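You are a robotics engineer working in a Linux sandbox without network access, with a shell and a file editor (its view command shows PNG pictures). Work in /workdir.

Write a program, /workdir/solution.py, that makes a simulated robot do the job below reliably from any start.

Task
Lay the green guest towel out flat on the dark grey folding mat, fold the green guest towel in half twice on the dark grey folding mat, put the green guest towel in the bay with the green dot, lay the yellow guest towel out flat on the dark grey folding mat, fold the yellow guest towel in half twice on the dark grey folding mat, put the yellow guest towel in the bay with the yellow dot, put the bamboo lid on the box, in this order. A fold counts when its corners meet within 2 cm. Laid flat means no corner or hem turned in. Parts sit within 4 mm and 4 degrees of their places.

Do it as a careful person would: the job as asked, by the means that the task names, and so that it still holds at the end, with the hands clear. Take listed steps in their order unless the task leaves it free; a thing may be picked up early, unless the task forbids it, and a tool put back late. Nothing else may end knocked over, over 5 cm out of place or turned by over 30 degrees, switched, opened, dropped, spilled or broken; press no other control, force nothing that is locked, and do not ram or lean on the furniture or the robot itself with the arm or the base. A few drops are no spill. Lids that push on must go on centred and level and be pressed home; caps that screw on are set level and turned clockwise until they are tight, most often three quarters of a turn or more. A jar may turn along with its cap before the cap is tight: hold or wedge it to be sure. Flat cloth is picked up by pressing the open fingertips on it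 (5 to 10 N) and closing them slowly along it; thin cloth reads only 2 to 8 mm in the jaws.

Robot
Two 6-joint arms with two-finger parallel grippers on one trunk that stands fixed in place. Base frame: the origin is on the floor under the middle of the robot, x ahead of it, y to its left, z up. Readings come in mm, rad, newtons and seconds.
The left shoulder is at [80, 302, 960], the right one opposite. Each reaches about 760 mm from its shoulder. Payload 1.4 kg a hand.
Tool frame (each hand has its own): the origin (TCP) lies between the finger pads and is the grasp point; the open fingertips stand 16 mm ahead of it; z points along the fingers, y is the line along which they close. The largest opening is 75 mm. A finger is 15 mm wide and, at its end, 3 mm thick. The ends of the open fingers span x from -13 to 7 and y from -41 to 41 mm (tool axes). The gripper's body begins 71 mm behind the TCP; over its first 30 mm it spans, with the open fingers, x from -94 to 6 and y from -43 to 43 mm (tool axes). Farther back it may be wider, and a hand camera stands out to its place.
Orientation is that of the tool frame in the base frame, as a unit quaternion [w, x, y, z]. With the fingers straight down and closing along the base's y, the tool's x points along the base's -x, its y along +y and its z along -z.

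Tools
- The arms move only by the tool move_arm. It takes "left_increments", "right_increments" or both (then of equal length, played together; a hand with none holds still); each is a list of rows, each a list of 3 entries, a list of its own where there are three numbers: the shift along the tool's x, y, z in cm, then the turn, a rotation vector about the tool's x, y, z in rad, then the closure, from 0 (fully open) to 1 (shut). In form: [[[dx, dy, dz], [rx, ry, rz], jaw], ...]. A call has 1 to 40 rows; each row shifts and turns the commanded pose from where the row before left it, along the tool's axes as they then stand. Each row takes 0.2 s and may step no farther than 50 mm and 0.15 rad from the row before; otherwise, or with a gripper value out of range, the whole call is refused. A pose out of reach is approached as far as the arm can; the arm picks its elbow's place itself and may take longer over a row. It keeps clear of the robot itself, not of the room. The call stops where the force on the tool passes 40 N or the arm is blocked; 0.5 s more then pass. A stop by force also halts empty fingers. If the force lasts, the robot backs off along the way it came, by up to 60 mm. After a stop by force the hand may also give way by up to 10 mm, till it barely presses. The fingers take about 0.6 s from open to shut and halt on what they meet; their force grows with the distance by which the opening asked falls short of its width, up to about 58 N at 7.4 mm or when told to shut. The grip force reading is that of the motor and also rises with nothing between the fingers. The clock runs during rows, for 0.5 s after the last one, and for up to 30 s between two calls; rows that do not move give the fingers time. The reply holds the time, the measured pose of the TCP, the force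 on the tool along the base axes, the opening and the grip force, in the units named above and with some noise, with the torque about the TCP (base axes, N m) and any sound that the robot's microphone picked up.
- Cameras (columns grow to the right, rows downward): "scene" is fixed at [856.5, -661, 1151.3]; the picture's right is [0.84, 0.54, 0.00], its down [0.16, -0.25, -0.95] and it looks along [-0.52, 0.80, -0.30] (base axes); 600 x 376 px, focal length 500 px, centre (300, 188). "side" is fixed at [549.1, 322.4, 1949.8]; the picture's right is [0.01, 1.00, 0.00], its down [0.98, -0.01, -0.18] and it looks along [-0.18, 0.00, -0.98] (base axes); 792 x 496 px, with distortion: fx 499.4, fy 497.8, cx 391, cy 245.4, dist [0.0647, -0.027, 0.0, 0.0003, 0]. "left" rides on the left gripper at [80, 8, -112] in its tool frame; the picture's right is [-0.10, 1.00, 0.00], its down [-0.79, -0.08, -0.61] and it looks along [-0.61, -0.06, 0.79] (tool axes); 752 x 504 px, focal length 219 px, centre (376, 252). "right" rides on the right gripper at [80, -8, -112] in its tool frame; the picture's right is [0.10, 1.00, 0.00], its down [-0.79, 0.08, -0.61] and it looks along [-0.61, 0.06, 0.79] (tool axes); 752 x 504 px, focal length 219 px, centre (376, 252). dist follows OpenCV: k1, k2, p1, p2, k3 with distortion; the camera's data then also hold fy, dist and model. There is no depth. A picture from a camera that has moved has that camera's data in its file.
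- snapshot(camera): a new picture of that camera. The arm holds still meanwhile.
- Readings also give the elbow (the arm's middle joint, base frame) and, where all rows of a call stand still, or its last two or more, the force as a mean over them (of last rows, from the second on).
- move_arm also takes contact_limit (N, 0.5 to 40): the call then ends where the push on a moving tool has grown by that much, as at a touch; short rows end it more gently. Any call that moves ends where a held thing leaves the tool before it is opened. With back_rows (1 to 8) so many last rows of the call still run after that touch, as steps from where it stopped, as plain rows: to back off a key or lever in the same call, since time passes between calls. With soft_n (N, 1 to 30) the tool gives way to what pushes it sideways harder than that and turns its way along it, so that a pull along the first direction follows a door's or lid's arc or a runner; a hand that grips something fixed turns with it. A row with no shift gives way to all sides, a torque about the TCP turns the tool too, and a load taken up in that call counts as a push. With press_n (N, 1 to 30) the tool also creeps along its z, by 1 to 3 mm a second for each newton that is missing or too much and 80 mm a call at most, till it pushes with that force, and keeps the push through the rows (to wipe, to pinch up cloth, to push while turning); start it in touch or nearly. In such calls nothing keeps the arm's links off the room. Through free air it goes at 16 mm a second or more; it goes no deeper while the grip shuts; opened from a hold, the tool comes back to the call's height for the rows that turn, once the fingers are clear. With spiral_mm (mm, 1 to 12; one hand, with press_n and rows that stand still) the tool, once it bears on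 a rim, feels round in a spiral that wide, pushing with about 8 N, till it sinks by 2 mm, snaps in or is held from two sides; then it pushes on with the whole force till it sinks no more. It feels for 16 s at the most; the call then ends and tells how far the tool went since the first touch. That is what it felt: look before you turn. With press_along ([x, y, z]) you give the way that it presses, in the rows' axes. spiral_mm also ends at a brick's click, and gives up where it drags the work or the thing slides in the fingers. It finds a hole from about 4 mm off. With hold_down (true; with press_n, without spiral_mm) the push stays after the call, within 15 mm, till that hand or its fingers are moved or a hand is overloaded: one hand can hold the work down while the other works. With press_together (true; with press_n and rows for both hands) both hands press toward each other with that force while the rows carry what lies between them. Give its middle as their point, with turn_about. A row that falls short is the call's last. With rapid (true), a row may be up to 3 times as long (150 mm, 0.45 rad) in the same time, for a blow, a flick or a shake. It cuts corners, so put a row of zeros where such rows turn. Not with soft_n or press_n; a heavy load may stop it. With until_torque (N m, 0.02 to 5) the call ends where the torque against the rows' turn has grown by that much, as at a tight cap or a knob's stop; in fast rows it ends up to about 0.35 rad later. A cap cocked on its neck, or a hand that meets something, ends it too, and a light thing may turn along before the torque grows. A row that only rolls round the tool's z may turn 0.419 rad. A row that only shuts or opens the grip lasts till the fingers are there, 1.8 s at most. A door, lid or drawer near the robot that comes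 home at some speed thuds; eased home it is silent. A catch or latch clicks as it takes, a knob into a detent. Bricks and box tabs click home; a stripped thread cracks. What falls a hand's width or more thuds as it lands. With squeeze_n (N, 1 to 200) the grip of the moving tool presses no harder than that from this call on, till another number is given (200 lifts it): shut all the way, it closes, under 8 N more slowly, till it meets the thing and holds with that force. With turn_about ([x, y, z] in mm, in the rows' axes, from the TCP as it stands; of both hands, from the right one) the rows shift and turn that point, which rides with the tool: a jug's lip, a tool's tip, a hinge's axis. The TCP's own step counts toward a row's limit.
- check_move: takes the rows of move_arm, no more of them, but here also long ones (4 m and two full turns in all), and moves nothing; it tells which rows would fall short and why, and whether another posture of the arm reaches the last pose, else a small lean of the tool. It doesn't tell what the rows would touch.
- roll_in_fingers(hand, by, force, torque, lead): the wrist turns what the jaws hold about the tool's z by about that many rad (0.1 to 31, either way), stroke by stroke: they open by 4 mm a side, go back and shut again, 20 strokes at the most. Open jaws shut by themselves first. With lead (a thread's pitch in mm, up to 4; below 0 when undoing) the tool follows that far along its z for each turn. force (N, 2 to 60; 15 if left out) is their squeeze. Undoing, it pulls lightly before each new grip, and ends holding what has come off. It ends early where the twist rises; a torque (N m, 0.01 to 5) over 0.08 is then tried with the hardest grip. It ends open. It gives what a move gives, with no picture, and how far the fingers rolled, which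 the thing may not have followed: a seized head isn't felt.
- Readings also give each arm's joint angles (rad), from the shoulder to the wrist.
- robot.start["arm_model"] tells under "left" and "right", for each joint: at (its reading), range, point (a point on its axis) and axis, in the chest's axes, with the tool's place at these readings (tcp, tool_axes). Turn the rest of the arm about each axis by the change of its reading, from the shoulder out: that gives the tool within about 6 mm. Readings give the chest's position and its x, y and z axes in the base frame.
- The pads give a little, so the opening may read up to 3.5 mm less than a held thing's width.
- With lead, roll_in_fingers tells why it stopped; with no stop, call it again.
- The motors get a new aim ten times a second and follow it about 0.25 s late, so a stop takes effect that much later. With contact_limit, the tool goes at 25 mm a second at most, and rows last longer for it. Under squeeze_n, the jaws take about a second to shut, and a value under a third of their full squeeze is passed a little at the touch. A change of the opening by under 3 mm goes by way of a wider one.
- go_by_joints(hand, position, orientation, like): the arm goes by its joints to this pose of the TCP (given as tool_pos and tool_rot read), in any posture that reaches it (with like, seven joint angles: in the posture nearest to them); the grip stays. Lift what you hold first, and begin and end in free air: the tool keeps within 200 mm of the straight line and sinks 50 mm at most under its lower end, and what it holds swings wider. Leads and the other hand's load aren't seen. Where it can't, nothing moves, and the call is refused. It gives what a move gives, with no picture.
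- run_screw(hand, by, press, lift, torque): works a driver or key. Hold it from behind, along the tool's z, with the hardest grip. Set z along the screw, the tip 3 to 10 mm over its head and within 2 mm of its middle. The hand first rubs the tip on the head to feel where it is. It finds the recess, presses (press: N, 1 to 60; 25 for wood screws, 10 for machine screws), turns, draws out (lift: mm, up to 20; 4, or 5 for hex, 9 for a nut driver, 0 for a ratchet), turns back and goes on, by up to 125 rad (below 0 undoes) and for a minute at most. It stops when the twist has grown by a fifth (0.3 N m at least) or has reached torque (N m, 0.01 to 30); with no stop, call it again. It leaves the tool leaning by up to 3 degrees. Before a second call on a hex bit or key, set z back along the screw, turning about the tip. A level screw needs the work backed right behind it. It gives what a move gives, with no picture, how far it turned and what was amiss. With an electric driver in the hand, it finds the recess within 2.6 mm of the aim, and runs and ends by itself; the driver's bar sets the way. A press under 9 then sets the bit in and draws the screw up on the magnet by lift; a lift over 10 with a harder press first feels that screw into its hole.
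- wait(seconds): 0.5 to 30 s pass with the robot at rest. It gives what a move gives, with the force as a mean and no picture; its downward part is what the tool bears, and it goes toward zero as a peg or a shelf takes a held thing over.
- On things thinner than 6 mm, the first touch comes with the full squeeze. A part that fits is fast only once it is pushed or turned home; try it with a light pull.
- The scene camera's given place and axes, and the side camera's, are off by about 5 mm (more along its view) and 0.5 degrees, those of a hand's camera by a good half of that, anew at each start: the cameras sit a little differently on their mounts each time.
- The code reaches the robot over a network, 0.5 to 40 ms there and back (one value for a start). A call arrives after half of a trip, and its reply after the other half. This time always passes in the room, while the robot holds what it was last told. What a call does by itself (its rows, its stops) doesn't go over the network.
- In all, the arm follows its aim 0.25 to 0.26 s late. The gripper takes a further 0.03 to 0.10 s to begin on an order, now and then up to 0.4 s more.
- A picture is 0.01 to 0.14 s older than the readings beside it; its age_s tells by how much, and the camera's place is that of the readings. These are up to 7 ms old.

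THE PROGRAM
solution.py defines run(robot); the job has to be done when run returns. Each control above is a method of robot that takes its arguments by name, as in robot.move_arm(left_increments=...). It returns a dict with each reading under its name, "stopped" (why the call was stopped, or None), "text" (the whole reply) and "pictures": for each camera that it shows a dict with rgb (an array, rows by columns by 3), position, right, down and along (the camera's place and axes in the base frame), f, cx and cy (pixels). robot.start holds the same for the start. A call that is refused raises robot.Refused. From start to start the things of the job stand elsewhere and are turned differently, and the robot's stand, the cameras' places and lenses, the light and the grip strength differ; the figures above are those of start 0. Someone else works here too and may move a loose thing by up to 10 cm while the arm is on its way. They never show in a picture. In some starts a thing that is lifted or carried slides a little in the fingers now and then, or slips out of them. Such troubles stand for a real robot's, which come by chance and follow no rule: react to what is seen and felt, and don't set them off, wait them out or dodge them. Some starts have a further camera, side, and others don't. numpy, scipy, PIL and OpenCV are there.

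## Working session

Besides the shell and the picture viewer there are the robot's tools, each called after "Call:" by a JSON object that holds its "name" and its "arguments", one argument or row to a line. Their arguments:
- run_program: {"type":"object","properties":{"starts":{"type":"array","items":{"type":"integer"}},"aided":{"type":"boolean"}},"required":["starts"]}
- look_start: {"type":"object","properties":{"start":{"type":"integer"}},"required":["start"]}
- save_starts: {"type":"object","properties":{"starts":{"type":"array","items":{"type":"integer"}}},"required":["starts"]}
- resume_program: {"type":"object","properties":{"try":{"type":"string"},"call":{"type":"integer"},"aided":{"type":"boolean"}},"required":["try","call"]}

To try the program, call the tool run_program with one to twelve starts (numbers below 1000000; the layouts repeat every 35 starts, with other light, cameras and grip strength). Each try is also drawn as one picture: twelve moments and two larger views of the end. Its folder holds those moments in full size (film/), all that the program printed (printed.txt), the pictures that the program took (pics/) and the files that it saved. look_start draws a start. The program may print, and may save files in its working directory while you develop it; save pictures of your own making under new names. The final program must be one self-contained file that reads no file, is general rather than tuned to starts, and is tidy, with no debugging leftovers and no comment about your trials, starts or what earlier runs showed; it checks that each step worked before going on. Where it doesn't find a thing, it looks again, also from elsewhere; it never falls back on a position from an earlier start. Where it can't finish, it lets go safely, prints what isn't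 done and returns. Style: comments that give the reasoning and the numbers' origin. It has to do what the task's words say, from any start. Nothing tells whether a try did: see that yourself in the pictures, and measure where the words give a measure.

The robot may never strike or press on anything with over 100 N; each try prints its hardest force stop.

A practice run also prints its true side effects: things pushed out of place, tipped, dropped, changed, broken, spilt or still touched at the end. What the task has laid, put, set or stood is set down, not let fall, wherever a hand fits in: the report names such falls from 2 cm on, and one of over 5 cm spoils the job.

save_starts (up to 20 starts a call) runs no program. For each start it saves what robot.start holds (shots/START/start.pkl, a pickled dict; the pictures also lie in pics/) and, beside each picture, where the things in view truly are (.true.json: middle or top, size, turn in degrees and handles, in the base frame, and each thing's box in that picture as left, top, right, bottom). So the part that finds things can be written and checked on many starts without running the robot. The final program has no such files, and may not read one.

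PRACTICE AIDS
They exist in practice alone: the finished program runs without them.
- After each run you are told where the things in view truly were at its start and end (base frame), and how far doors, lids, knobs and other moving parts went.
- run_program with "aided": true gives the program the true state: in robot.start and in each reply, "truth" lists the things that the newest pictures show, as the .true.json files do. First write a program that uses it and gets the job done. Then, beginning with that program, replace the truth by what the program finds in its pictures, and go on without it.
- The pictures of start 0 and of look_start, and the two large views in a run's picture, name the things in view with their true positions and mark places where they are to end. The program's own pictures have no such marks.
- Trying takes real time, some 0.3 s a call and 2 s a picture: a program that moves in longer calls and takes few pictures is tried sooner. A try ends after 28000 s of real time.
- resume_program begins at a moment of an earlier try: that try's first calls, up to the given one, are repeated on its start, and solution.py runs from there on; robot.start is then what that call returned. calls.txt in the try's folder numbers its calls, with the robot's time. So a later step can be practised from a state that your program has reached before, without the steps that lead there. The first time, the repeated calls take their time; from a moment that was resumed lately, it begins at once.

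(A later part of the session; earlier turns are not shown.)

```bash
cd /workdir && ls && wc -l src/*.py && cat solution.py && cat build.py && cat dev.py
```

```text
__pycache__
build.py
cz.py
cz1.py
det.py
dev.py
dist.py
errfit.py
ev.sh
ex2.py
ex3.py
ex4.py
ex5.py
ex6.py
f1m.py
f1stat.py
f2.py
f2v.py
first.py
hue.py
kin.py
loc.py
mc.py
mc2.py
mock.py
mont.py
pics
pk.py
pk2.py
pv.sh
raw.py
rg.py
runs
seq.py
shots
show.py
sol_060.py
solution.py
src
src_031
src_050
src_061
start0
story.py
summ.py
t1.py
t2.py
t3.py
t4.py
t5.py
t6.py
t7.py
t8.py
t9.py
t_mat.py
top.py
tv.py
view
vis.py
   247 src/a_base.py
   205 src/b_cam.py
   235 src/c_clear.py
   123 src/d_find.py
   234 src/e_cloth.py
   217 src/f_look.py
   432 src/g_flat.py
   212 src/h_fold.py
   274 src/i_pack.py
    54 src/j_job.py
  2233 total
import sys; sys.path.insert(0,'/workdir')
from dev import *
def run(robot): Dev(robot).cycle(2400)
"""src/*.py -> solution.py, without the note() statements"""
import ast, glob, re, sys
src=''.join(open(f).read() for f in sorted(glob.glob('/workdir/src/*.py')))
lines=src.split('\n'); drop=set()
for n in ast.walk(ast.parse(src)):
    if isinstance(n,ast.Expr) and isinstance(n.value,ast.Call) and isinstance(n.value.func,ast.Attribute) and n.value.func.attr=='note':
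        drop|=set(range(n.lineno-1,n.end_lineno))
out='\n'.join(l for k,l in enumerate(lines) if k not in drop)
ast.parse(out); assert '.note(' not in out
open(sys.argv[1] if len(sys.argv)>1 else '/workdir/solution.py','w').write(out)
print(len(out.split('\n')),'lines')
import time, pickle, glob, os
def load():
    src=''.join(open(f).read() for f in sorted(glob.glob('/workdir/src/*.py')))
    return src
import linecache; _s=load(); linecache.cache['src']=(len(_s),None,_s.splitlines(True),'src'); exec(compile(_s,'src','exec'),globals())
class Rec:
    """wraps the robot: logs calls, saves pictures with the truth"""
    def __init__(s,robot):
        s._r=robot; s.start=robot.start; s.Refused=robot.Refused; s.f=open('log.txt','w'); s.t0=time.time(); s.last=robot.start; s.truth={}; s.n=0; s.tag=''; s.shots=[]; s.quiet=False
        s._t(robot.start)
    def _t(s,r):
        for t in r.get('truth') or []: s.truth[t['name']]=t
    def T(s,name): return [t for n,t in s.truth.items() if name in n][0]
    def corners(s,c='green'): return np.array(s.T(c+' guest')['own_corners'])
    def log(s,*a): print('[%.0f/%.1f]'%(time.time()-s.t0,s.last['time']),*[np.round(x,1).tolist() if isinstance(x,np.ndarray) else (round(x,2) if isinstance(x,float) else x) for x in a],file=s.f,flush=True)
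    def tlog(s,c):
        t=s.T(c+' guest'); s.log('   truth',c,np.array(t['own_corners']).astype(int).tolist(),t['lies_open'],t['top_z'])
    def __getattr__(s,name):
        def f(**k):
            r=getattr(s._r,name)(**k); s._t(r); s.calls=getattr(s,'__dict__').get('calls',0)+1
            if name=='snapshot':
                c=k['camera']; P=r['pictures'][c]; s.n+=1; fn=f's{s.n:03d}_{s.tag}_{c}.png'
                cv2.imwrite(fn,np.asarray(P['rgb'])[...,::-1])
                s.shots.append(dict(file=fn,cam=c,call=s.calls,pic={a:b for a,b in P.items() if a!='rgb'},truth=list(s.truth.values()),r={a:b for a,b in s.last.items() if a not in('pictures','truth','text','arm_model')}))
                pickle.dump(s.shots,open('shots.pkl','wb'))
            elif 'time' in r:
                s.last=r
                odd=[l[:150] for l in r['text'].split('\n') if any(w in l for w in('short','sound','heard','stopped'))]
                if odd or not s.quiet:
                    s.log('#%d'%s.calls,*[x for h in HANDS if h+'_increments' in k for x in(h[0].upper(),len(k[h+'_increments']),np.array(r[h+'_tool_pos']).round().astype(int),'F',np.array(r.get(h+'_mean force',r[h+'_wrist_force'])),'w',r[h+'_grip_width'],r[h+'_grip_force'])],*odd)
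            return r
        return f
TOP=[c for c in (globals().get(n) for n in('Job','Packer','Folder','Spreader')) if c][0]
def startno(): return int(os.getcwd().split('start')[-1].split('_')[0])
def runno(): return int(os.getcwd().split('/')[-1][:3])
class TimeUp(Exception): pass
class Dev(TOP):
    def __init__(s,robot,state=None):
        s.rec=Rec(robot); s.rec.quiet=True; super().__init__(s.rec); s.log=s.rec.log; s.states={}; s.nshape=0; s.viewids=[]
        if state:
            run,call=state; S=pickle.load(open(glob.glob('/workdir/runs/%s/states.pkl'%run)[0],'rb')); d=S[max(k for k in S if k<=call)]
            s.rec.calls=call; s.rec.truth={**d['truth'],**s.rec.truth}
            for a,(e,i) in zip(s.arms,d['arms']): a.errors,a.information=e,i; a.resync(); a.jaw=1. if a.width<20 else a.jaw
            for k in('mat','work','box','lid'): setattr(s,k,Block(*d[k]))
            s.places=d['places']
    def layers(s,c,N,E,tag):
        """L1..L4 relative to their mean; the order is fixed after fold 1"""
        if not s.aided(): return
        C=s.tc(c)
        if tag=='F2' or not hasattr(s,'ord'):
            if hasattr(s,'C1'):
                A=s.C1; e=(A-A.mean(0))@E; fx=sorted([k for k in range(4) if e[k]>0],key=lambda k:A[k,2]); mv=sorted([k for k in range(4) if e[k]<=0],key=lambda k:-A[k,2]); s.ord=fx+mv
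                if len(s.ord)==4: D=A[s.ord]; s.log('   strip: L2-L1',np.round([(D[1]-D[0])@E,(D[1]-D[0])@N]).astype(int),'L3-L4',np.round([-(D[2]-D[3])@E,(D[2]-D[3])@N]).astype(int))
            else: s.ord=list(np.argsort(C[:,2]))
        C=C[s.ord]; D=C-C[:2].mean(0)
        s.log('  ',tag.ljust(8),'e',np.round(D@E).astype(int),'n',np.round(D@N).astype(int),'z',C[:,2].astype(int)-740,'XY',round(max(dist(a,b) for a in C for b in C)),'top',int(s.rec.T(c+' guest')['top_z'])-740)
    def open_corners(s,c,corner,N,E,drop):
        r=super().open_corners(c,corner,N,E,drop)
        if drop>LAYER:
            try: s.peer(corner-128*N,10*E,215 if s.box.covers(corner) else 175); s.closeups[-1]['crease']=s.rec.n; pickle.dump(s.closeups,open('closeups.pkl','wb'))
            except Trouble as t: pass
        return r
    def call(s,control,**k):
        if time.time()-s.rec.t0>s.cap and all(a.jaw<0.9 for a in s.arms): raise TimeUp()
        return super().call(control,**k)
    cap=1e9; nfold=0
    def job(s,cap):
        s.cap=cap
        try: s.work_through(); s.log('FINISHED')
        except TimeUp: s.log('time up')
        except Exception: import traceback; s.log('CRASH',traceback.format_exc())
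    def take_out(s,c): s.log('TAKE OUT'); return super().take_out(c)
    def get_bearings(s): super().get_bearings(); s.report()
    def save(s):
        if s.lid:
            s.states[s.rec.calls]=dict(arms=[(a.errors,a.information) for a in s.arms],places=dict(s.places),truth=dict(s.rec.truth),**{k:(b.p,b.yaw,b.half,b.top) for k in('mat','work','box','lid') for b in [getattr(s,k)]})
            pickle.dump(s.states,open('states.pkl','wb'))
    def look(s,arm):
        v=super().look(arm); s.rec.shots[-1]['fit']=(v.p,v.R,v.fits); pickle.dump(s.rec.shots,open('shots.pkl','wb')); s.viewids.append(s.rec.n); s.save(); return v
    def towel(s,c,**k):
        s.viewids=[]; s.colour=c; return super().towel(c,**k)
    def own(s,p):
        """truth -> the program's frame"""
        m=s.rec.T('folding mat'); return (np.array(p,float)-m['top'])@rot(UP*np.radians(m['yaw']+90))@s.mat.R.T+s.mat.p
    def tc(s,c): return s.own(s.rec.corners(c))
    def aided(s): return bool(s.rec.truth)
    def report(s):
        if not s.aided(): return
        m=s.rec.T('folding mat'); out=['mat',s.mat.p[:2]-m['top'][:2],np.degrees(s.mat.yaw)-m['yaw']-90,'work',s.mat.local(s.work.p)[:2],round(np.degrees(s.work.yaw-s.mat.yaw))]
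        for n,b in(('towel box',s.box),('lid',s.lid)):
            t=s.rec.T(n); out+=[n,(b.p-s.own(t['centre']))[:2],wrap(np.degrees(b.yaw-s.mat.yaw)-t['yaw']+m['yaw'],180)]
        s.log(*out,'fits',[x['fit'][2] for x in s.rec.shots if 'fit' in x])
    def note(s,kind,*a):
        if kind=='shape':
            c,sh,tips=a; s.nshape+=1; s.colour=c; t=s.rec.T(c+' guest') if s.aided() else None
            C=s.tc(c) if t else np.zeros((0,3)); s.C=C
            s.log('SHAPE',s.nshape,'#%d'%s.rec.calls,c,'area %.2f'%(sh.area/62500),'whole' if sh.whole else 'PART',*(['open',t['lies_open'],'top',int(t['top_z'])] if t else []),*(['far-left-near-right',np.linalg.norm(q-np.roll(q,1,0),axis=1).astype(int),'diag',int(dist(q[0],q[2])),int(dist(q[1],q[3]))] if tips is not None and (q:=np.roll(tips,-int(np.argmax(s.work.local(tips)@vec(1,1,0))),0)) is not None else []),'at',s.work.local(sh.middle)[:2].astype(int))
            s.rec.f.flush(); s.shapes=getattr(s,'shapes',[])+[dict(n=s.nshape,colour=c,views=list(s.viewids),C=C,call=s.rec.calls,grips=[],truth=t,middle=sh.middle)]; pickle.dump(s.shapes,open('shapes.pkl','wb'))
        elif kind=='choice':
            s.shapes[-1]['grips']=a[1]; s.shapes[-1].setdefault('tried',[]).append(a); pickle.dump(s.shapes,open('shapes.pkl','wb'))
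            s.log('   choice',float(a[0]),*[('c' if k else 'h')+('%d:%d'%(d.argmin(),d.min()) if len(d) else '') for p,k in a[1] for d in [np.linalg.norm((s.C-p)[:,:2],axis=1)]])
        elif kind=='pinched':
            if s.aided():
                for x in a[0]: s.look(x)
                C=s.tc(s.colour); T=[x.pose[0]+TIP*x.pose[1][:,2] for x in a[0]]; y=[x.pose[1][:,1] for x in a[0]][0]; y=y*np.sign(y@(heading(s.work.yaw)+heading(s.work.yaw+np.pi/2))); m=np.mean(T,0)
                s.log('   pinched: corners along closing line',np.round((C-m)@y).astype(int),'miss',*[np.round(t-sp)[:2].astype(int) for t,(sp,_) in zip(T,a[0].values())])
        elif kind=='folded':
            c,k,sh,b,ex=a; s.log('FOLD%d'%k,'#%d'%s.rec.calls,c,'size',b.half*2,'filled',float(ex),'area %.3f'%(sh.area/62500),'yaw',int(np.degrees(b.yaw-s.work.yaw))); s.C1=s.tc(c) if k==1 and s.aided() else getattr(s,'C1',None); s.C1 is None and delattr(s,'C1')
            s.folds=getattr(s,'folds',[])+[dict(k=k,colour=c,views=list(s.viewids),C=s.tc(c) if s.aided() else None,call=s.rec.calls,block=(b.p,b.yaw,b.half),excess=ex)]; pickle.dump(s.folds,open('folds.pkl','wb'))
        elif kind=='closeup':
            s.closeups=getattr(s,'closeups',[])+[dict(zip('colour corner N E boxed drop outward'.split(),a),view=s.rec.n,call=s.rec.calls,C=s.tc(a[0]) if s.aided() else None)]; pickle.dump(s.closeups,open('closeups.pkl','wb'))
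        elif kind=='corners': s.closeups[-1]['seen']=a[0]
        elif kind=='resting': s.closeups[-1]['resting']=a[0]; pickle.dump(s.closeups,open('closeups.pkl','wb'))
        elif kind=='apart':
            f=s.closeups[-1]; C=f['C']
            if C is not None and f['drop']==LAYER: C=C[np.argsort([dist(c,f['corner']) for c in C])[:2]]
            s.log('CHECK','bay' if f['boxed'] else 'strip' if f['drop']==LAYER else 'stack','#%d'%s.rec.calls,'seen',round(a[0]),'only',round(farthest(f['seen'])),'true',round(farthest(C)) if C is not None else '?','tol',a[1],'out',f['outward'])
        elif kind=='layers': s.layers(*a)
        elif kind=='stage':
            if s.aided() and getattr(s,'trace',0): s.rec.tag=a[0]; a[0]=='top' or s.hand_view(a[1]); s.rec.tag='end'
            if s.aided() and (getattr(s,'trace',0) or a[0]=='top'):
                tag,arm,E,N=a[:4]; A=s.C1; e=(A-A.mean(0))@E; o=sorted([k for k in range(4) if e[k]>0],key=lambda k:A[k,2])+sorted([k for k in range(4) if e[k]<=0],key=lambda k:-A[k,2])
                C=s.tc(s.colour)[o]; D=C-arm.tip; F=np.c_[E,N,UP]
                s.log('  ',tag.ljust(8),'tip',np.round((arm.tip-at(A.mean(0),740))@F).astype(int),'lean %.2f'%(arm.pose[1][:,2]@N),'e',np.round(D@E).astype(int),'n',np.round(D@N).astype(int),'z',C[:,2].astype(int)-740,*(['seen-true',np.round((a[4]-C[:2].mean(0))@F[:,:2]),'seen-end',np.round((a[4]-a[5])@F[:,:2])] if tag=='top' else []))
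        elif kind in('stowed','over bay'):
            s.layers(*a,kind)
            if s.aided() and kind=='stowed': s.log('STOWED #%d'%s.rec.calls,'off bay (e,n)',(s.own(s.rec.T(a[0]+' guest')['centre'])-s.bay(a[0]))@np.c_[a[2],a[1]],'box moved',(s.own(s.rec.T('towel box')['centre'])-s.box.p)@np.c_[a[2],a[1]])
        elif kind=='room':
            s.log('ROOM #%d'%s.rec.calls,a[0],'area %.2f'%(a[1].area/62500),'depth',float(a[2])); s.shapes=getattr(s,'shapes',[])+[dict(n=0,colour=a[0],views=list(s.viewids),C=s.tc(a[0]) if s.aided() else np.zeros((0,3)),middle=a[1].middle,call=s.rec.calls,grips=[])]
        elif kind=='end':
            arm,way,flap,d=a; s.log('   end',arm.name,'way',int(round(way@s.work.R[:,1])),'flap',float(flap),'moved',float(d@way),'z',float(arm.tip[2]-740))
        elif kind=='box':
            s.log('BOX #%d'%s.rec.calls,'score',a[1],'doubt',a[2],'moved',(a[0].p-s.box.p)[:2],*(['est-true',(a[0].p-s.own(s.rec.T('towel box')['centre']))[:2]] if s.aided() else []))
        elif kind=='lid':
            s.log('LID #%d'%s.rec.calls,'score',a[1],'doubt',a[2]); s.box and s.lidlog(a[0])
        elif kind=='lifted':
            s.aided() and s.hand_view(a[0]); s.log('   hand',a[0].pose[0],'F',a[0].force,'w',a[0].width); s.lidlog(s.box)
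        else: s.log('  ',kind,*a)
    def lidlog(s,b):
        if s.aided():
            t=s.rec.T('lid'); x=s.rec.T('towel box'); m=s.rec.T('folding mat')
            s.log('   est-true',(b.p-s.own(t['centre']))[:2],wrap(np.degrees(b.yaw-s.mat.yaw)-t['yaw']+m['yaw'],180),'lid-box',np.subtract(t['centre'],x['centre'])[:2],wrap(t['yaw']-x['yaw'],180),'z',t['foot_top_z'],'tilt',t['tilt'],'box',np.subtract(x['centre'],m['top'])[:2])
    def pinch(s,stands,*a,**k):
        try: return super().pinch(stands,*a,**k)
        finally: s.log('   pinch',a[0] if a else '',*[(x.name[0],x.width,s.reply[x.name+'_grip_force']) for x in stands])
    def rel(s,n,c='green',tag=''):
        if not s.aided(): return
        C=s.tc(c); e=np.cross(UP,n); D=C-C.mean(0); t=s.rec.T(c+' guest')
        s.log('  ',tag,'n',np.round(D@n).astype(int),'e',np.round(D@e).astype(int),'z',C[:,2].astype(int)-740,'xy',round(max(dist(a,b) for a in C for b in C)),'3d',round(max(np.linalg.norm(a-b) for a in C for b in C)),t['lies_open'],int(t['top_z']))
```

```bash
cd /workdir && cat src/a_*.py src/b_*.py src/c_*.py
```

```text
import contextlib
import copy
import itertools

import cv2
import numpy as np
from scipy import ndimage
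from scipy.spatial.transform import Rotation

UP = np.array([0.0, 0.0, 1.0])
FINGERS_DOWN = np.diag([-1.0, 1.0, -1.0])
HANDS = ("left", "right")
COLOURS = ("green", "yellow")

TABLE = 740.0                   # height of the work top; the calibration absorbs what it is off by
MAT = (185.0, 255.0)            # half depth and half width of the folding mat
TOWEL = 250.0                   # side of a guest towel
TIP = 18.0                      # the TCP stands this far over a surface that the fingertips touch
OPEN = 75.0                     # largest opening of the jaws
PINCH_PUSH = 7.5                # N, the middle of the 5 to 10 N that picks up cloth
CASE = (173.0, 88.0)            # half length and half width of the box and of its lid
BAY = 85.0                      # from the middle of the box to that of a bay
BOX_FLOOR, BOX_TOP = TABLE + 6, TABLE + 55
BOX_SEEN = TABLE + 35           # the height at which views of the box's walls agree best
WALL = 8.0                      # thickness of the box's walls
PLUG, PLATE, KNOB = 8.0, 5.0, 22.0      # heights of the lid's parts, from below
SEAT = BOX_TOP - TABLE - PLUG           # how far the lid is over the table when it sits on the box


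class Trouble(Exception):
    """A step could not be done; the text says which."""


class Slip(Trouble):
    """The fingers have missed or lost a towel."""


class Lost(Trouble):
    """A towel is nowhere on or round the mat."""


class Snag(Trouble):
    """A towel clings to a finger of this arm."""

    def __init__(self, arm):
        super().__init__(f"the towel clings to the {arm.name} hand")
        self.arm = arm


def vec(*values):
    return np.array(values, float)


def at(point, z):
    """The point over (or under) this one at height z."""
    return vec(point[0], point[1], z)


def unit(v):
    return v / max(np.linalg.norm(v), 1e-9)


def dist(a, b):
    """Distance in the plane of the table."""
    return float(np.hypot(a[0] - b[0], a[1] - b[1]))


def bearing(v):
    return float(np.arctan2(v[1], v[0]))


def heading(angle):
    return vec(np.cos(angle), np.sin(angle), 0)


def wrap(angle, period=2 * np.pi):
    return (angle + period / 2) % period - period / 2


def rot(rotvec):
    return cv2.Rodrigues(np.asarray(rotvec, float))[0]


def rotvec(matrix):
    return Rotation.from_matrix(matrix).as_rotvec()


def facing(yaw, lean=0.0):
    """Fingers down and the camera looking along yaw; with lean the fingers point that way as well."""
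    return rot(UP * yaw) @ rot([0, -lean, 0]) @ FINGERS_DOWN


def tipped(R, toward, angle):
    """R with the fingers swung from straight down toward a level direction."""
    return rot(np.cross(toward, UP) * angle) @ R


def nudged(p, R, change):
    """The pose after a small shift (change[:3]) and turn (change[3:]), both in base axes."""
    return p + change[:3], rot(change[3:]) @ R


# ---------------------------------------------------------------------------------------------
# Arms
# ---------------------------------------------------------------------------------------------

class Arm:
    """One arm: its reach, what it was last told, and how far its readings are from the truth.

    Link lengths and joint ranges are those of robot.start["arm_model"].
    """

    UPPER, FORE, FORE_RISE, WRIST = 264.0, 252.2, 0.240, 74.0
    WRIST_TO_TCP = vec(44.0, 0, 166.3)
    CAMERA = vec(80.0, 0, -112.0)
    STIFFNESS = vec(80, 80, 80, 10, 10, 10) * 1000.0      # N mm per rad, from pressing on the table
    # Spread of the unknown errors: joint zeros, sag under the arm's weight, the arm's foot (which also
    # takes up the error of the first estimate of the mat), and the camera's mount.
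    SPREAD = np.r_[[0.02, 0.03, 0.03, 0.04, 0.04, 0.04], [0.002, 0.002, 0.01, 0.01],
                   [12, 12, 4, 0.008, 0.008, 0.025], [2.5, 2.5, 2.5, 0.004, 0.004, 0.004]]

    def __init__(self, name, reply):
        self.name = name
        self.side = 1 if name == "left" else -1
        self.foot = vec(60, 300 * self.side, 919)
        self.information = np.diag(self.SPREAD ** -2)
        self.errors = np.zeros(len(self.SPREAD))
        self.read(reply)
        self.jaw = 1 - self.width / OPEN
        self.resync()

    def read(self, reply):
        w, x, y, z = reply[self.name + "_tool_rot"]
        self.reading = vec(*reply[self.name + "_tool_pos"]), Rotation.from_quat([x, y, z, w]).as_matrix()
        self.width, self.squeeze = reply[self.name + "_grip_width"], reply[self.name + "_grip_force"]
        self.force = vec(*reply.get(self.name + "_mean force", reply[self.name + "_wrist_force"]))

    def resync(self):
        """Take the measured pose as the commanded one, as the robot does after a stop."""
        self.command = self.reading
        self.goal = self.pose
        self.push = 0.0
        self.trim = np.zeros(6)         # added to the commands to make up for the joints' friction

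    def chain(self, p, R):
        """Joint points, joint axes, and the room (rad) left to the nearest joint limit; negative if out of reach."""
        wrist = p - R @ self.WRIST_TO_TCP
        out = unit(at(wrist - self.foot, 0))
        across = vec(-out[1], out[0], 0)
        z = R[:, 2]
        pitch = np.arctan2(-z[2], z @ out)
        ahead = out * np.cos(pitch) - UP * np.sin(pitch)
        over = out * np.sin(pitch) + UP * np.cos(pitch)
        shoulder = at(self.foot, 960) + 20 * out
        hinge = wrist - self.WRIST * ahead
        span = hinge - shoulder
        length = np.linalg.norm(span)
        cos_bend = (length ** 2 - self.UPPER ** 2 - self.FORE ** 2) / (2 * self.UPPER * self.FORE)
        bend = np.arccos(np.clip(cos_bend, -1, 1))
        lean = np.arctan2(span @ out, span[2]) - np.arctan2(self.FORE * np.sin(bend),
                                                            self.UPPER + self.FORE * np.cos(bend))
        elbow = shoulder + self.UPPER * (out * np.sin(lean) + UP * np.cos(lean))
        flex = pitch - (lean + bend + self.FORE_RISE - np.pi / 2)
        roll = np.arctan2(R[:, 1] @ over, -R[:, 0] @ over)
        # The elbow is kept 0.3 rad short of straight, where the arm could no longer follow.
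        room = min(bend - 0.3 - 4 * max(cos_bend - 1, 0), 2.8 - bend, 1.536 - abs(flex), 2.059 - abs(roll),
                   2.059 - lean, 1.536 - abs(np.arcsin(np.clip(z @ across, -1, 1))))
        points = np.array([self.foot, shoulder, elbow, hinge, wrist, wrist])
        return points, np.array([UP, across, across, across, over, z]), room

    def jacobian(self, p, R):
        points, axes, _ = self.chain(p, R)
        return np.vstack([np.cross(axes, p - points).T, axes.T]), points, axes

    def error_terms(self, p, R):
        """How each unknown error moves the tool (all but the last six) and its camera (all of them)."""
        J, points, axes = self.jacobian(p, R)
        # Rough link masses (kg): they only give the sag its shape, its size is fitted.
        centres = np.array([points[1:3].mean(0), points[2:4].mean(0), points[3], (points[5] + p) / 2])
        weights = -9.81e-3 * np.outer([1.3, 1.0, 0.85, 0.7], UP)
        load = [np.cross(centres[j - 1:] - points[j], weights[j - 1:]).sum(0) @ axes[j] for j in range(1, 5)]
        foot = np.eye(6)
        foot[:3, 3:] = np.cross(np.eye(3), p - self.foot).T
        mount = np.kron(np.eye(2), R)
        mount[:3, 3:] = np.cross(R @ self.CAMERA, R.T).T
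        return np.hstack([J, J[:, 1:5] * load, foot, mount])

    def tool_error(self, p, R):
        return self.error_terms(p, R)[:, :-6] @ self.errors[:-6]

    @property
    def pose(self):
        """Where the tool truly is."""
        return nudged(*self.reading, self.tool_error(*self.reading))

    @property
    def tip(self):
        """The point between the fingertips."""
        p, R = self.pose
        return p + TIP * R[:, 2]

    def give(self):
        """By how many mm the hand gives way for each newton that pushes it up."""
        return float((self.jacobian(*self.reading)[0][2] ** 2 / self.STIFFNESS).sum())

    def as_read(self, p, R):
        """What the readings say when the tool truly is at this pose."""
        rough = nudged(p, R, -self.tool_error(p, R))
        return nudged(p, R, -self.tool_error(*rough))

    def learn(self, terms, change, information):
        """Kalman update with one measured error of the camera's pose."""
        weight = np.linalg.inv(np.linalg.inv(information) + np.diag(vec(0.6, 0.6, 0.6, 0.002, 0.002, 0.002) ** 2))
        self.information = self.information + terms.T @ weight @ terms
        self.errors = self.errors + np.linalg.solve(self.information,
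                                                    terms.T @ weight @ (change - terms @ self.errors))

    def outward(self, p):
        return bearing(p[:2] - self.foot[:2])

    def leaned(self, p, R, room=0.1):
        """R, leaned outward (or a little inward) no more than it takes to reach p."""
        error = self.tool_error(p, R)
        for angle in sorted(np.arange(-16, 57) * 0.025, key=abs):
            leaning = tipped(R, heading(self.outward(p)), angle)
            if self.chain(*nudged(p, leaning, -error))[2] >= room:
                return leaning
        raise Trouble(f"the {self.name} hand cannot reach {np.round(p)}")

    def nearer(self, p, lean):
        """p, drawn toward the shoulder until the hand reaches it with no more than this lean."""
        R = facing(self.outward(p), lean)
        while self.chain(p, R)[2] < 0.15 and dist(p, self.foot) > 300:
            p = p - 10 * heading(self.outward(p))
        return p

    def downward(self, p, yaw=None, lean=0.0):
        """facing(yaw, lean), by default away from the shoulder, and leaned further if p is out of reach."""
        return self.leaned(p, facing(self.outward(p) if yaw is None else yaw, lean))

    def command_for(self, p, R, push):
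        """The command that brings the tool to this pose and has it bear down there with push (N)."""
        p, R = nudged(*self.as_read(p, R), self.trim)
        if push:
            J = self.jacobian(p, R)[0]
            p, R = nudged(p, R, J @ (-push * J[2] / self.STIFFNESS))
        return p, R


# ---------------------------------------------------------------------------------------------
# Pictures
# ---------------------------------------------------------------------------------------------

class View:
    """A picture and the camera that took it. log holds the logarithm of the colours: ratios of
    colours, which shading leaves alone, are differences there. Pixels hidden by the hand are NaN."""

    def __init__(self, picture):
        self.p = vec(*picture["position"])
        self.R = Rotation.from_matrix(np.array([picture["right"], picture["down"], picture["along"]]).T).as_matrix()
        self.focal = vec(picture["f"], picture.get("fy", picture["f"]))
        self.centre = vec(picture["cx"], picture["cy"]) - 0.5
        self.distortion = picture.get("dist")
        self.log = np.log(np.asarray(picture["rgb"], np.float32)[..., :3] + 4)

    def pixels(self, points):
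        c = (points - self.p) @ self.R
        u = c[..., :2] / np.maximum(c[..., 2:], 1e-3)
        if self.distortion is not None:
            k1, k2, _, _, k3 = self.distortion        # the tangential terms stay below a tenth of a pixel
            r = np.minimum((u * u).sum(-1, keepdims=True), 1.5)
            u = u * (1 + r * (k1 + r * (k2 + r * k3)))
        return np.clip(u * self.focal + self.centre, -9000, 9000)

    def sample(self, pixels):
        """Log colours at an (n, m, 2) array of pixels."""
        pixels = pixels.astype(np.float32)
        return cv2.remap(self.log, pixels[..., 0], pixels[..., 1], cv2.INTER_LINEAR, borderValue=(np.nan,) * 3)

    def moved(self, change, pivot):
        """The same picture with the camera shifted, and turned about pivot."""
        other = copy.copy(self)
        turn = rot(change[3:])
        other.p, other.R = pivot + turn @ (self.p - pivot) + change[:3], turn @ self.R
        return other

    def hide(self, hulls):
        """Blank the convex bodies with these corner points."""
        mask = np.zeros(self.log.shape[:2], np.uint8)
        for points in hulls:
            points = points[(points - self.p) @ self.R[:, 2] > 5]
            if len(points) > 2:
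                cv2.fillConvexPoly(mask, cv2.convexHull(self.pixels(points).astype(np.int32)), 1)
        self.log[cv2.dilate(mask, np.ones((9, 9), np.uint8)) > 0] = np.nan

    def without(self, blocks):
        other = copy.copy(self)
        other.log = self.log.copy()
        other.hide([block.corners() for block in blocks])
        return other


def hand_hulls(p, R, width):
    """Corner points of the two wedge-shaped fingers and of the gripper's body."""
    wedge = vec((7, -1, 18), (-13, -1, 18), (7, 5, 18), (-13, 5, 18), (8, -1, -71), (8, 26, -60),
                (8, 26, -75), (-94, 26, -60), (-94, -1, -60)) + (0, width / 2, 0)
    body = vec(*[(x, y, z) for x in (8, -94) for y in (-46, 46) for z in (-62, -135)])
    return [points @ R.T + p for points in (wedge, wedge * (1, -1, 1), body)]


def ramp(values, low, high):
    """0 up to low, 1 from high on; low may be the greater."""
    return np.clip((values - low) / (high - low), 0, 1)


def tints(colours):
    """Lightness, and how much greener and bluer than red. Against the mat, the table is (0.5, 0.13, 0.16),
    the green towel (0, 0.22, 0), the yellow one (0.25, -0.17, -0.77) and bamboo (0.4, -0.23, -0.7)."""
    return colours.mean(-1), colours[..., 1] - colours[..., 0], colours[..., 2] - colours[..., 0]


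def bamboo(colours):
    """1 for bamboo (and the yellow towel), 0 for grey, blue, green and red."""
    return ramp(colours[..., 1] - colours[..., 2], 0.03, 0.45) * ramp(tints(colours)[1], 0.2, 0.05)


def green(colours):
    _, greener, bluer = tints(colours)
    return ramp(np.minimum(greener + 0.09, greener - bluer), 0.02, 0.21)       # sheen takes 0.1 off the green


class Outline:
    """Straight edges of a known thing, sampled every 10 mm, each with the kind of edge it is."""

    def __init__(self, lines):
        samples = []
        for a, b, kind in lines:
            a, b = vec(*a), vec(*b)
            count = max(1, int(np.linalg.norm(b - a) / 10))
            samples += [(a + (b - a) * (k + 0.5) / count, unit(b - a), kind) for k in range(count)]
        self.points, self.along, self.kinds = (np.array(column) for column in zip(*samples))

    def placed(self, p, R):
        other = copy.copy(self)
        other.points, other.along = self.points @ R.T + p, self.along @ R.T
        return other


def rectangle(half_x, half_y, z, kind):
    """Anticlockwise, so that the outside lies to the right of each edge."""
    corners = [(-half_x, -half_y, z), (half_x, -half_y, z), (half_x, half_y, z), (-half_x, half_y, z)]
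    return [(corners[k - 1], corners[k], kind) for k in range(4)]


MAT_EDGE, MAT_LINE, BAMBOO_EDGE = range(3)
< truncated lines 356-398 >
...ag([0.1] * 3 + [1e-3] * 3)], 1)
    return edge_strength(profiles, outline.kinds[seen]), slopes, outline.kinds[seen]


def align(view, outline, pivot, expected, covariance):
    """The change of the camera's pose that lays the outline onto its edges in the picture.

    Random changes drawn from the prior are scored first, in ever narrower windows, then a robust least
    squares fit finishes. Returns the change, its information matrix and the number of samples that fit.
    """
    prior, root = np.linalg.inv(covariance), np.linalg.cholesky(covariance)
    draws = np.random.default_rng(0).normal(size=(3000, 6)) @ root.T
    draws[0] = 0
    change = expected.copy()
    for reach, share, blur in ((60, 1.0, 4), (30, 0.45, 2), (14, 0.2, 1)):
        found = edge_search(view.moved(change, pivot), outline, pivot + change[:3], reach)
        if found is None:
            return expected, prior, 0
        strength, slopes, kinds = found
        strength = np.minimum(strength, 1) * np.where(kinds == MAT_LINE, 0.4, 1)[:, None]
        strength = ndimage.gaussian_filter1d(ndimage.maximum_filter1d(strength, 2 * blur + 1, axis=1), blur / 1.5, axis=1)
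        places = np.clip(np.rint(share * draws @ slopes.T + reach).astype(int), 0, 2 * reach)
        off = change + share * draws - expected
        scores = strength[np.arange(len(strength)), places].sum(1) - 0.5 * ((off @ prior) * off).sum(1)
        change = change + share * draws[scores.argmax()]
    for reach in (7, 4, 3, 3):
        found = edge_search(view.moved(change, pivot), outline, pivot + change[:3], reach)
        if found is None:
            return expected, prior, 0
        strength, slopes, _ = found
        k = strength[:, 1:-1].argmax(1) + 1
        before, peak, after = (strength[np.arange(len(k)), k + j] for j in (-1, 0, 1))
        offsets = k - reach + np.clip((before - after) / np.minimum(2 * (before + after - 2 * peak), -1e-6), -0.5, 0.5)
        trust = np.minimum(peak, 1) * (peak > 0.35) * (peak >= np.maximum(before, after))
        step = np.zeros(6)
        for _ in range(8):
            misses = offsets - slopes @ step
            weights = trust / (1 + (5 * misses / reach) ** 2) / 0.7 ** 2        # an edge is good to 0.7 px
            information = slopes.T @ (slopes * weights[:, None])
            step = np.linalg.solve(information + prior, slopes.T @ (weights * offsets) - prior @ (change - expected))
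        change = np.r_[change[:3] + step[:3], rotvec(rot(step[3:]) @ rot(change[3:]))]
    return change, information + 1e-3 * prior, int(((trust > 0) & (np.abs(misses) < 1)).sum())


def placed_view(arm, view, mat):
    """The arm's view with its camera placed truly; what it shows of the mat also refines the arm's errors."""
    pivot = arm.reading[0]
    terms = arm.error_terms(*arm.reading)
    change = terms @ arm.errors
    covariance = terms @ np.linalg.inv(arm.information) @ terms.T + np.diag(vec(1.5, 1.5, 1.5, .005, .005, .005) ** 2)
    fitted, information, view.fits = align(view, MAT_OUTLINE.placed(mat.p, mat.R), pivot, change, covariance)
    if view.fits >= 40:
        change = fitted
        arm.learn(terms, fitted, information)
    return view.moved(change, pivot)


# ---------------------------------------------------------------------------------------------
# Clearance
# ---------------------------------------------------------------------------------------------

BEAM_FRONT, BEAM_END, BEAM_TOP = 170.0, 430.0, 866.0       # the robot's own beam with its margin, as check_move reports it


class Block:
    """An upright block on the table: middle, turn, half sizes, and the height of its top."""

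    def __init__(self, middle, yaw, half, top):
        self.p, self.yaw, self.R, self.half, self.top = at(middle, TABLE), yaw, rot(UP * yaw), vec(*half), top

    def local(self, points):
        return (points - self.p) @ self.R

    def point(self, x, y, z=0.0):
        return self.p + self.R @ vec(x, y, z)

    def covers(self, points, margin=0.0):
        return (np.abs(self.local(points)[..., :2]) <= self.half + margin).all(-1)

    def corners(self):
        return np.array([self.point(*(self.half * (x, y)), z) for x in (-1, 1) for y in (-1, 1) for z in (0, self.top - TABLE)])

    def gap(self, points):
        """Distance from the nearest of the points; negative inside."""
        over = np.c_[np.abs(self.local(points)[:, :2]) - self.half, points[:, 2] - self.top]
        return float((np.linalg.norm(np.maximum(over, 0), axis=1) + np.minimum(over.max(1), 0)).min())


def hand_points(p, R, width):
    """Points on the outside of the fingers, the gripper's body and the camera."""
    t = np.linspace(0, 1, 7)[:, None]
    wedge = np.vstack([(1 - t) * (x0, 3, 16) + t * (x1, 24, -60) for x0, x1 in ((7, 7), (-3, -44), (-13, -94))])
    wedge[:, 1] += width / 2
    camera = Arm.CAMERA + vec((20, 0, 0), (0, 25, 0), (0, -25, 0), (-35, 0, 0))
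    return np.vstack([wedge, wedge * (1, -1, 1), camera]) @ R.T + p


def camera_height(p, R):
    """Over the table; the camera's housing reaches some 20 mm round its middle."""
    return (p + R @ Arm.CAMERA)[2] - 20 - TABLE


def arm_balls(arm, p, R):
    """The hand, wrist and forearm as a row of balls: their middles and radii."""
    elbow, hinge, wrist = arm.chain(p, R)[0][2:5]
    hand = vec((-3, 0, 0), (-20, 0, -35), (-15, 20, -75), (-15, -20, -75), (-68, 20, -75), (-68, -20, -75),
               (-44, 0, -125), (30, 0, -112), Arm.CAMERA) @ R.T + p
    forearm = [hinge + (elbow - hinge) * t for t in (0, 0.3, 0.6)]
    return np.vstack([hand, wrist, forearm]), vec(25, 38, 44, 44, 44, 44, 38, 15, 29, 48, 50, 42, 42)


def arms_gap(first, second):
    """Free distance between two sets of balls."""
    return float((np.linalg.norm(first[0][:, None] - second[0], axis=2) - first[1][:, None] - second[1]).min())


def clears_beam(p, R, width):
    points = hand_points(p, R, width)
    return not ((points[:, 0] < BEAM_FRONT) & (np.abs(points[:, 1]) < BEAM_END) & (points[:, 2] < BEAM_TOP)).any()


def touching(spot, R, height=0.0):
    """The TCP's place when the fingertips are this high over a spot of the table."""
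    return at(spot, TABLE + height) - R[:, 2] * TIP


def can_stand(arm, p, R, blocks, width, push=0.0):
    """Whether the hand reaches this pose and the one 25 mm over it, clear of the beam and the blocks."""
    error = arm.tool_error(p, R)
    return (all(arm.chain(*nudged(p + UP * rise, R, -error))[2] > 0.1 for rise in (0, 25))
            and all(block.gap(hand_points(p, R, width)) > 4 for block in blocks)
            and clears_beam(*arm.command_for(p, R, push), width))


def level_lean(arm, spot, yaw, blocks, width, lean=0.0, height=0.0):
    """The lean, as near to the given one as can be, with which both fingertips stand on a spot; else None.

    The hand leans about its closing line only, which keeps the tips level. Past 0.75 rad the camera would
    come down on the table.
    """
    leans = sorted(np.arange(-0.45, 0.76, 0.075), key=lambda angle: abs(angle - lean))
    for angle in leans:
        R = facing(yaw, angle)
        p = touching(spot, R, height)
        if arm.chain(p, R)[2] > 0 and can_stand(arm, p, R, blocks, width, PINCH_PUSH):
            return angle
    return None


# ---------------------------------------------------------------------------------------------
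# Moving
# ---------------------------------------------------------------------------------------------

class Way:
    """A waypoint. What is left out stays as it was; width is the opening in mm, push in N."""

    def __init__(self, p=None, R=None, width=None, push=None):
        self.p, self.R, self.width, self.push = p, R, width, push

    def after(self, last):
        return Way(*(old if new is None else new for new, old in zip(vars(self).values(), vars(last).values())))

    def toward(self, end, t):
        return Way(self.p + (end.p - self.p) * t, self.R @ rot(rotvec(self.R.T @ end.R) * t),
                   self.width + (end.width - self.width) * t, self.push + (end.push - self.push) * t)


def commands_along(arm, path):
    """The commands that take an arm along a path of true poses, the first of which is its present one."""
    return [Way(*arm.command, path[0].width, 0)] + [Way(*arm.command_for(way.p, way.R, way.push), way.width, 0)
                                                    for way in path[1:]]


def row(here, there):
    """The row of move_arm that leads from one command to the next."""
    return [(here.R.T @ (there.p - here.p) / 10).tolist(), rotvec(here.R.T @ there.R).tolist(),
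            float(np.clip(1 - there.width / OPEN, 0, 1))]


class Body:
    """Moves both arms along waypoints given as true poses, and takes their pictures."""

    blocks = ()

    def __init__(self, robot):
        self.robot = robot
        self.reply = robot.start
        self.left, self.right = self.arms = [Arm(name, robot.start) for name in HANDS]

    def other(self, arm):
        return self.right if arm is self.left else self.left

    def plan(self, ways, step=45.0, rows=1):
        """One pose per row for each arm; each leg takes at least so many rows (0.2 s each) of at most step mm."""
        ways = {arm: way if isinstance(way, list) else [way] for arm, way in ways.items()}
        paths = {arm: [Way(*arm.goal, OPEN * (1 - arm.jaw), arm.push)] for arm in ways}
        for leg in range(max(map(len, ways.values()))):
            ends = {arm: (way[leg] if leg < len(way) else Way()).after(paths[arm][-1]) for arm, way in ways.items()}
            count = int(np.ceil(max(max(rows, np.linalg.norm(end.p - paths[arm][-1].p) / step,
                                        np.linalg.norm(rotvec(paths[arm][-1].R.T @ end.R)) / max(0.135, step / 333))
                                    for arm, end in ends.items())))
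            for arm, end in ends.items():
                paths[arm] += [paths[arm][-1].toward(end, (k + 1) / count) for k in range(count)]
        for arm, path in paths.items():
            for way in path[1:]:
                way.R = arm.leaned(way.p, way.R, room=0.05)
            gaps = [min([camera_height(way.p, way.R)] + [block.gap(hand_points(way.p, way.R, way.width))
                                                         for block in self.blocks]) for way in path]
            if min(gaps[1:]) < min(0, gaps[0] - 1):
                raise Trouble(f"the {arm.name} hand would hit something")
        gaps = [arms_gap(*(arm_balls(arm, paths[arm][k].p, paths[arm][k].R) if arm in paths else arm_balls(arm, *arm.goal)
                           for arm in self.arms)) for k in range(len(next(iter(paths.values()))))]
        if min(gaps[1:]) < min(-4, gaps[0] - 3):
            raise Trouble("the arms would meet")
        return paths

    def allows(self, ways):
        """Whether these waypoints keep clear of the things on the table and, as the robot says, of the robot."""
        try:
            self.plan(ways)
            rows = {}
            for arm, path in self.plan(ways, step=150).items():
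                path = commands_along(arm, path)
                rows[arm.name + "_increments"] = [row(a, b) for a, b in zip(path, path[1:])]
            return "would fall short" not in self.robot.check_move(**rows)["text"]
        except (Trouble, self.robot.Refused):
            return False

    def move(self, ways, step=45.0, rows=1, rest=0, **options):
        """ways: {arm: Way or list of Ways}, played together; rest rows follow for the arms to come to a stand."""
        paths = self.plan(ways, step, rows)
        for arm, path in paths.items():
            if np.linalg.norm(path[-1].p - path[0].p) > 100:
                arm.trim = np.zeros(6)
        self.play({arm: commands_along(arm, path) for arm, path in paths.items()}, rest, options)
        for arm, path in paths.items():
            arm.goal, arm.push = (path[-1].p, path[-1].R), path[-1].push

    def settle(self, arms, tolerance=1.5):
        """Friction leaves a hand up to a centimetre off its goal: add what is missing to the command."""
        for _ in range(5):
            misses = {arm: np.r_[arm.goal[0] - arm.pose[0], rotvec(arm.goal[1] @ arm.pose[1].T)] for arm in arms}
            misses = {arm: miss for arm, miss in misses.items()
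                      if np.linalg.norm(miss[:3]) > tolerance or np.linalg.norm(miss[3:]) > 0.015 * tolerance}
            if not misses:
                return
            for arm, miss in misses.items():
                arm.trim = np.clip(arm.trim + miss, *np.outer((-1, 1), (30, 30, 30, 0.1, 0.1, 0.1)))
            self.move({arm: Way() for arm in misses})

    def play(self, commands, rest, options):
        """Send commanded poses as rows, split where they exceed a row's 50 mm or 0.15 rad."""
        rows = {arm: [] for arm in commands}
        for k in range(1, len(next(iter(commands.values())))):
            legs = {arm: path[k - 1:k + 1] for arm, path in commands.items()}
            parts = int(np.ceil(max(max(np.linalg.norm(b.p - a.p) / 49.5, np.linalg.norm(rotvec(a.R.T @ b.R)) / 0.148, 1)
                                    for a, b in legs.values())))
            for arm, (a, b) in legs.items():
                rows[arm] += [row(a.toward(b, part / parts), a.toward(b, (part + 1) / parts)) for part in range(parts)]
        for arm in rows:
            rows[arm] += [[[0, 0, 0], [0, 0, 0], rows[arm][-1][2]]] * rest
        for first in range(0, len(next(iter(rows.values()))), 40):
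            self.call("move_arm", **{arm.name + "_increments": r[first:first + 40] for arm, r in rows.items()}, **options)
            for arm in rows:
                arm.jaw = rows[arm][first:first + 40][-1][2]
            why = self.reply["stopped"] or ("as far as the arm can" in self.reply["text"] and "out of reach")
            if why:
                self.call("move_arm", **{arm.name + "_increments": [[[0, 0, 0], [0, 0, 0], arm.jaw]] * 2 for arm in rows})
                for arm in rows:
                    arm.resync()
                raise Trouble(f"a move ended early: {why}")
        for arm, path in commands.items():
            arm.command = path[-1].p, path[-1].R

    def call(self, control, **arguments):
        try:
            self.reply = getattr(self.robot, control)(**arguments)
        except self.robot.Refused as refusal:
            raise Trouble(f"refused: {refusal}") from None
        for arm in self.arms:
            arm.read(self.reply)

    def hand_view(self, arm, picture=None):
        """A picture of the arm's camera, with its own hand and the other arm blanked."""
        view = View(picture or self.robot.snapshot(camera=arm.name)["pictures"][arm.name])
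        other = self.other(arm)
        corners = np.vstack([np.eye(3), -np.eye(3)]) * 1.4
        view.hide(hand_hulls(*arm.reading, arm.width) + hand_hulls(*other.reading, other.width)
                  + [middle + radius * corners for middle, radius in zip(*arm_balls(other, *other.reading))])
        return view
```

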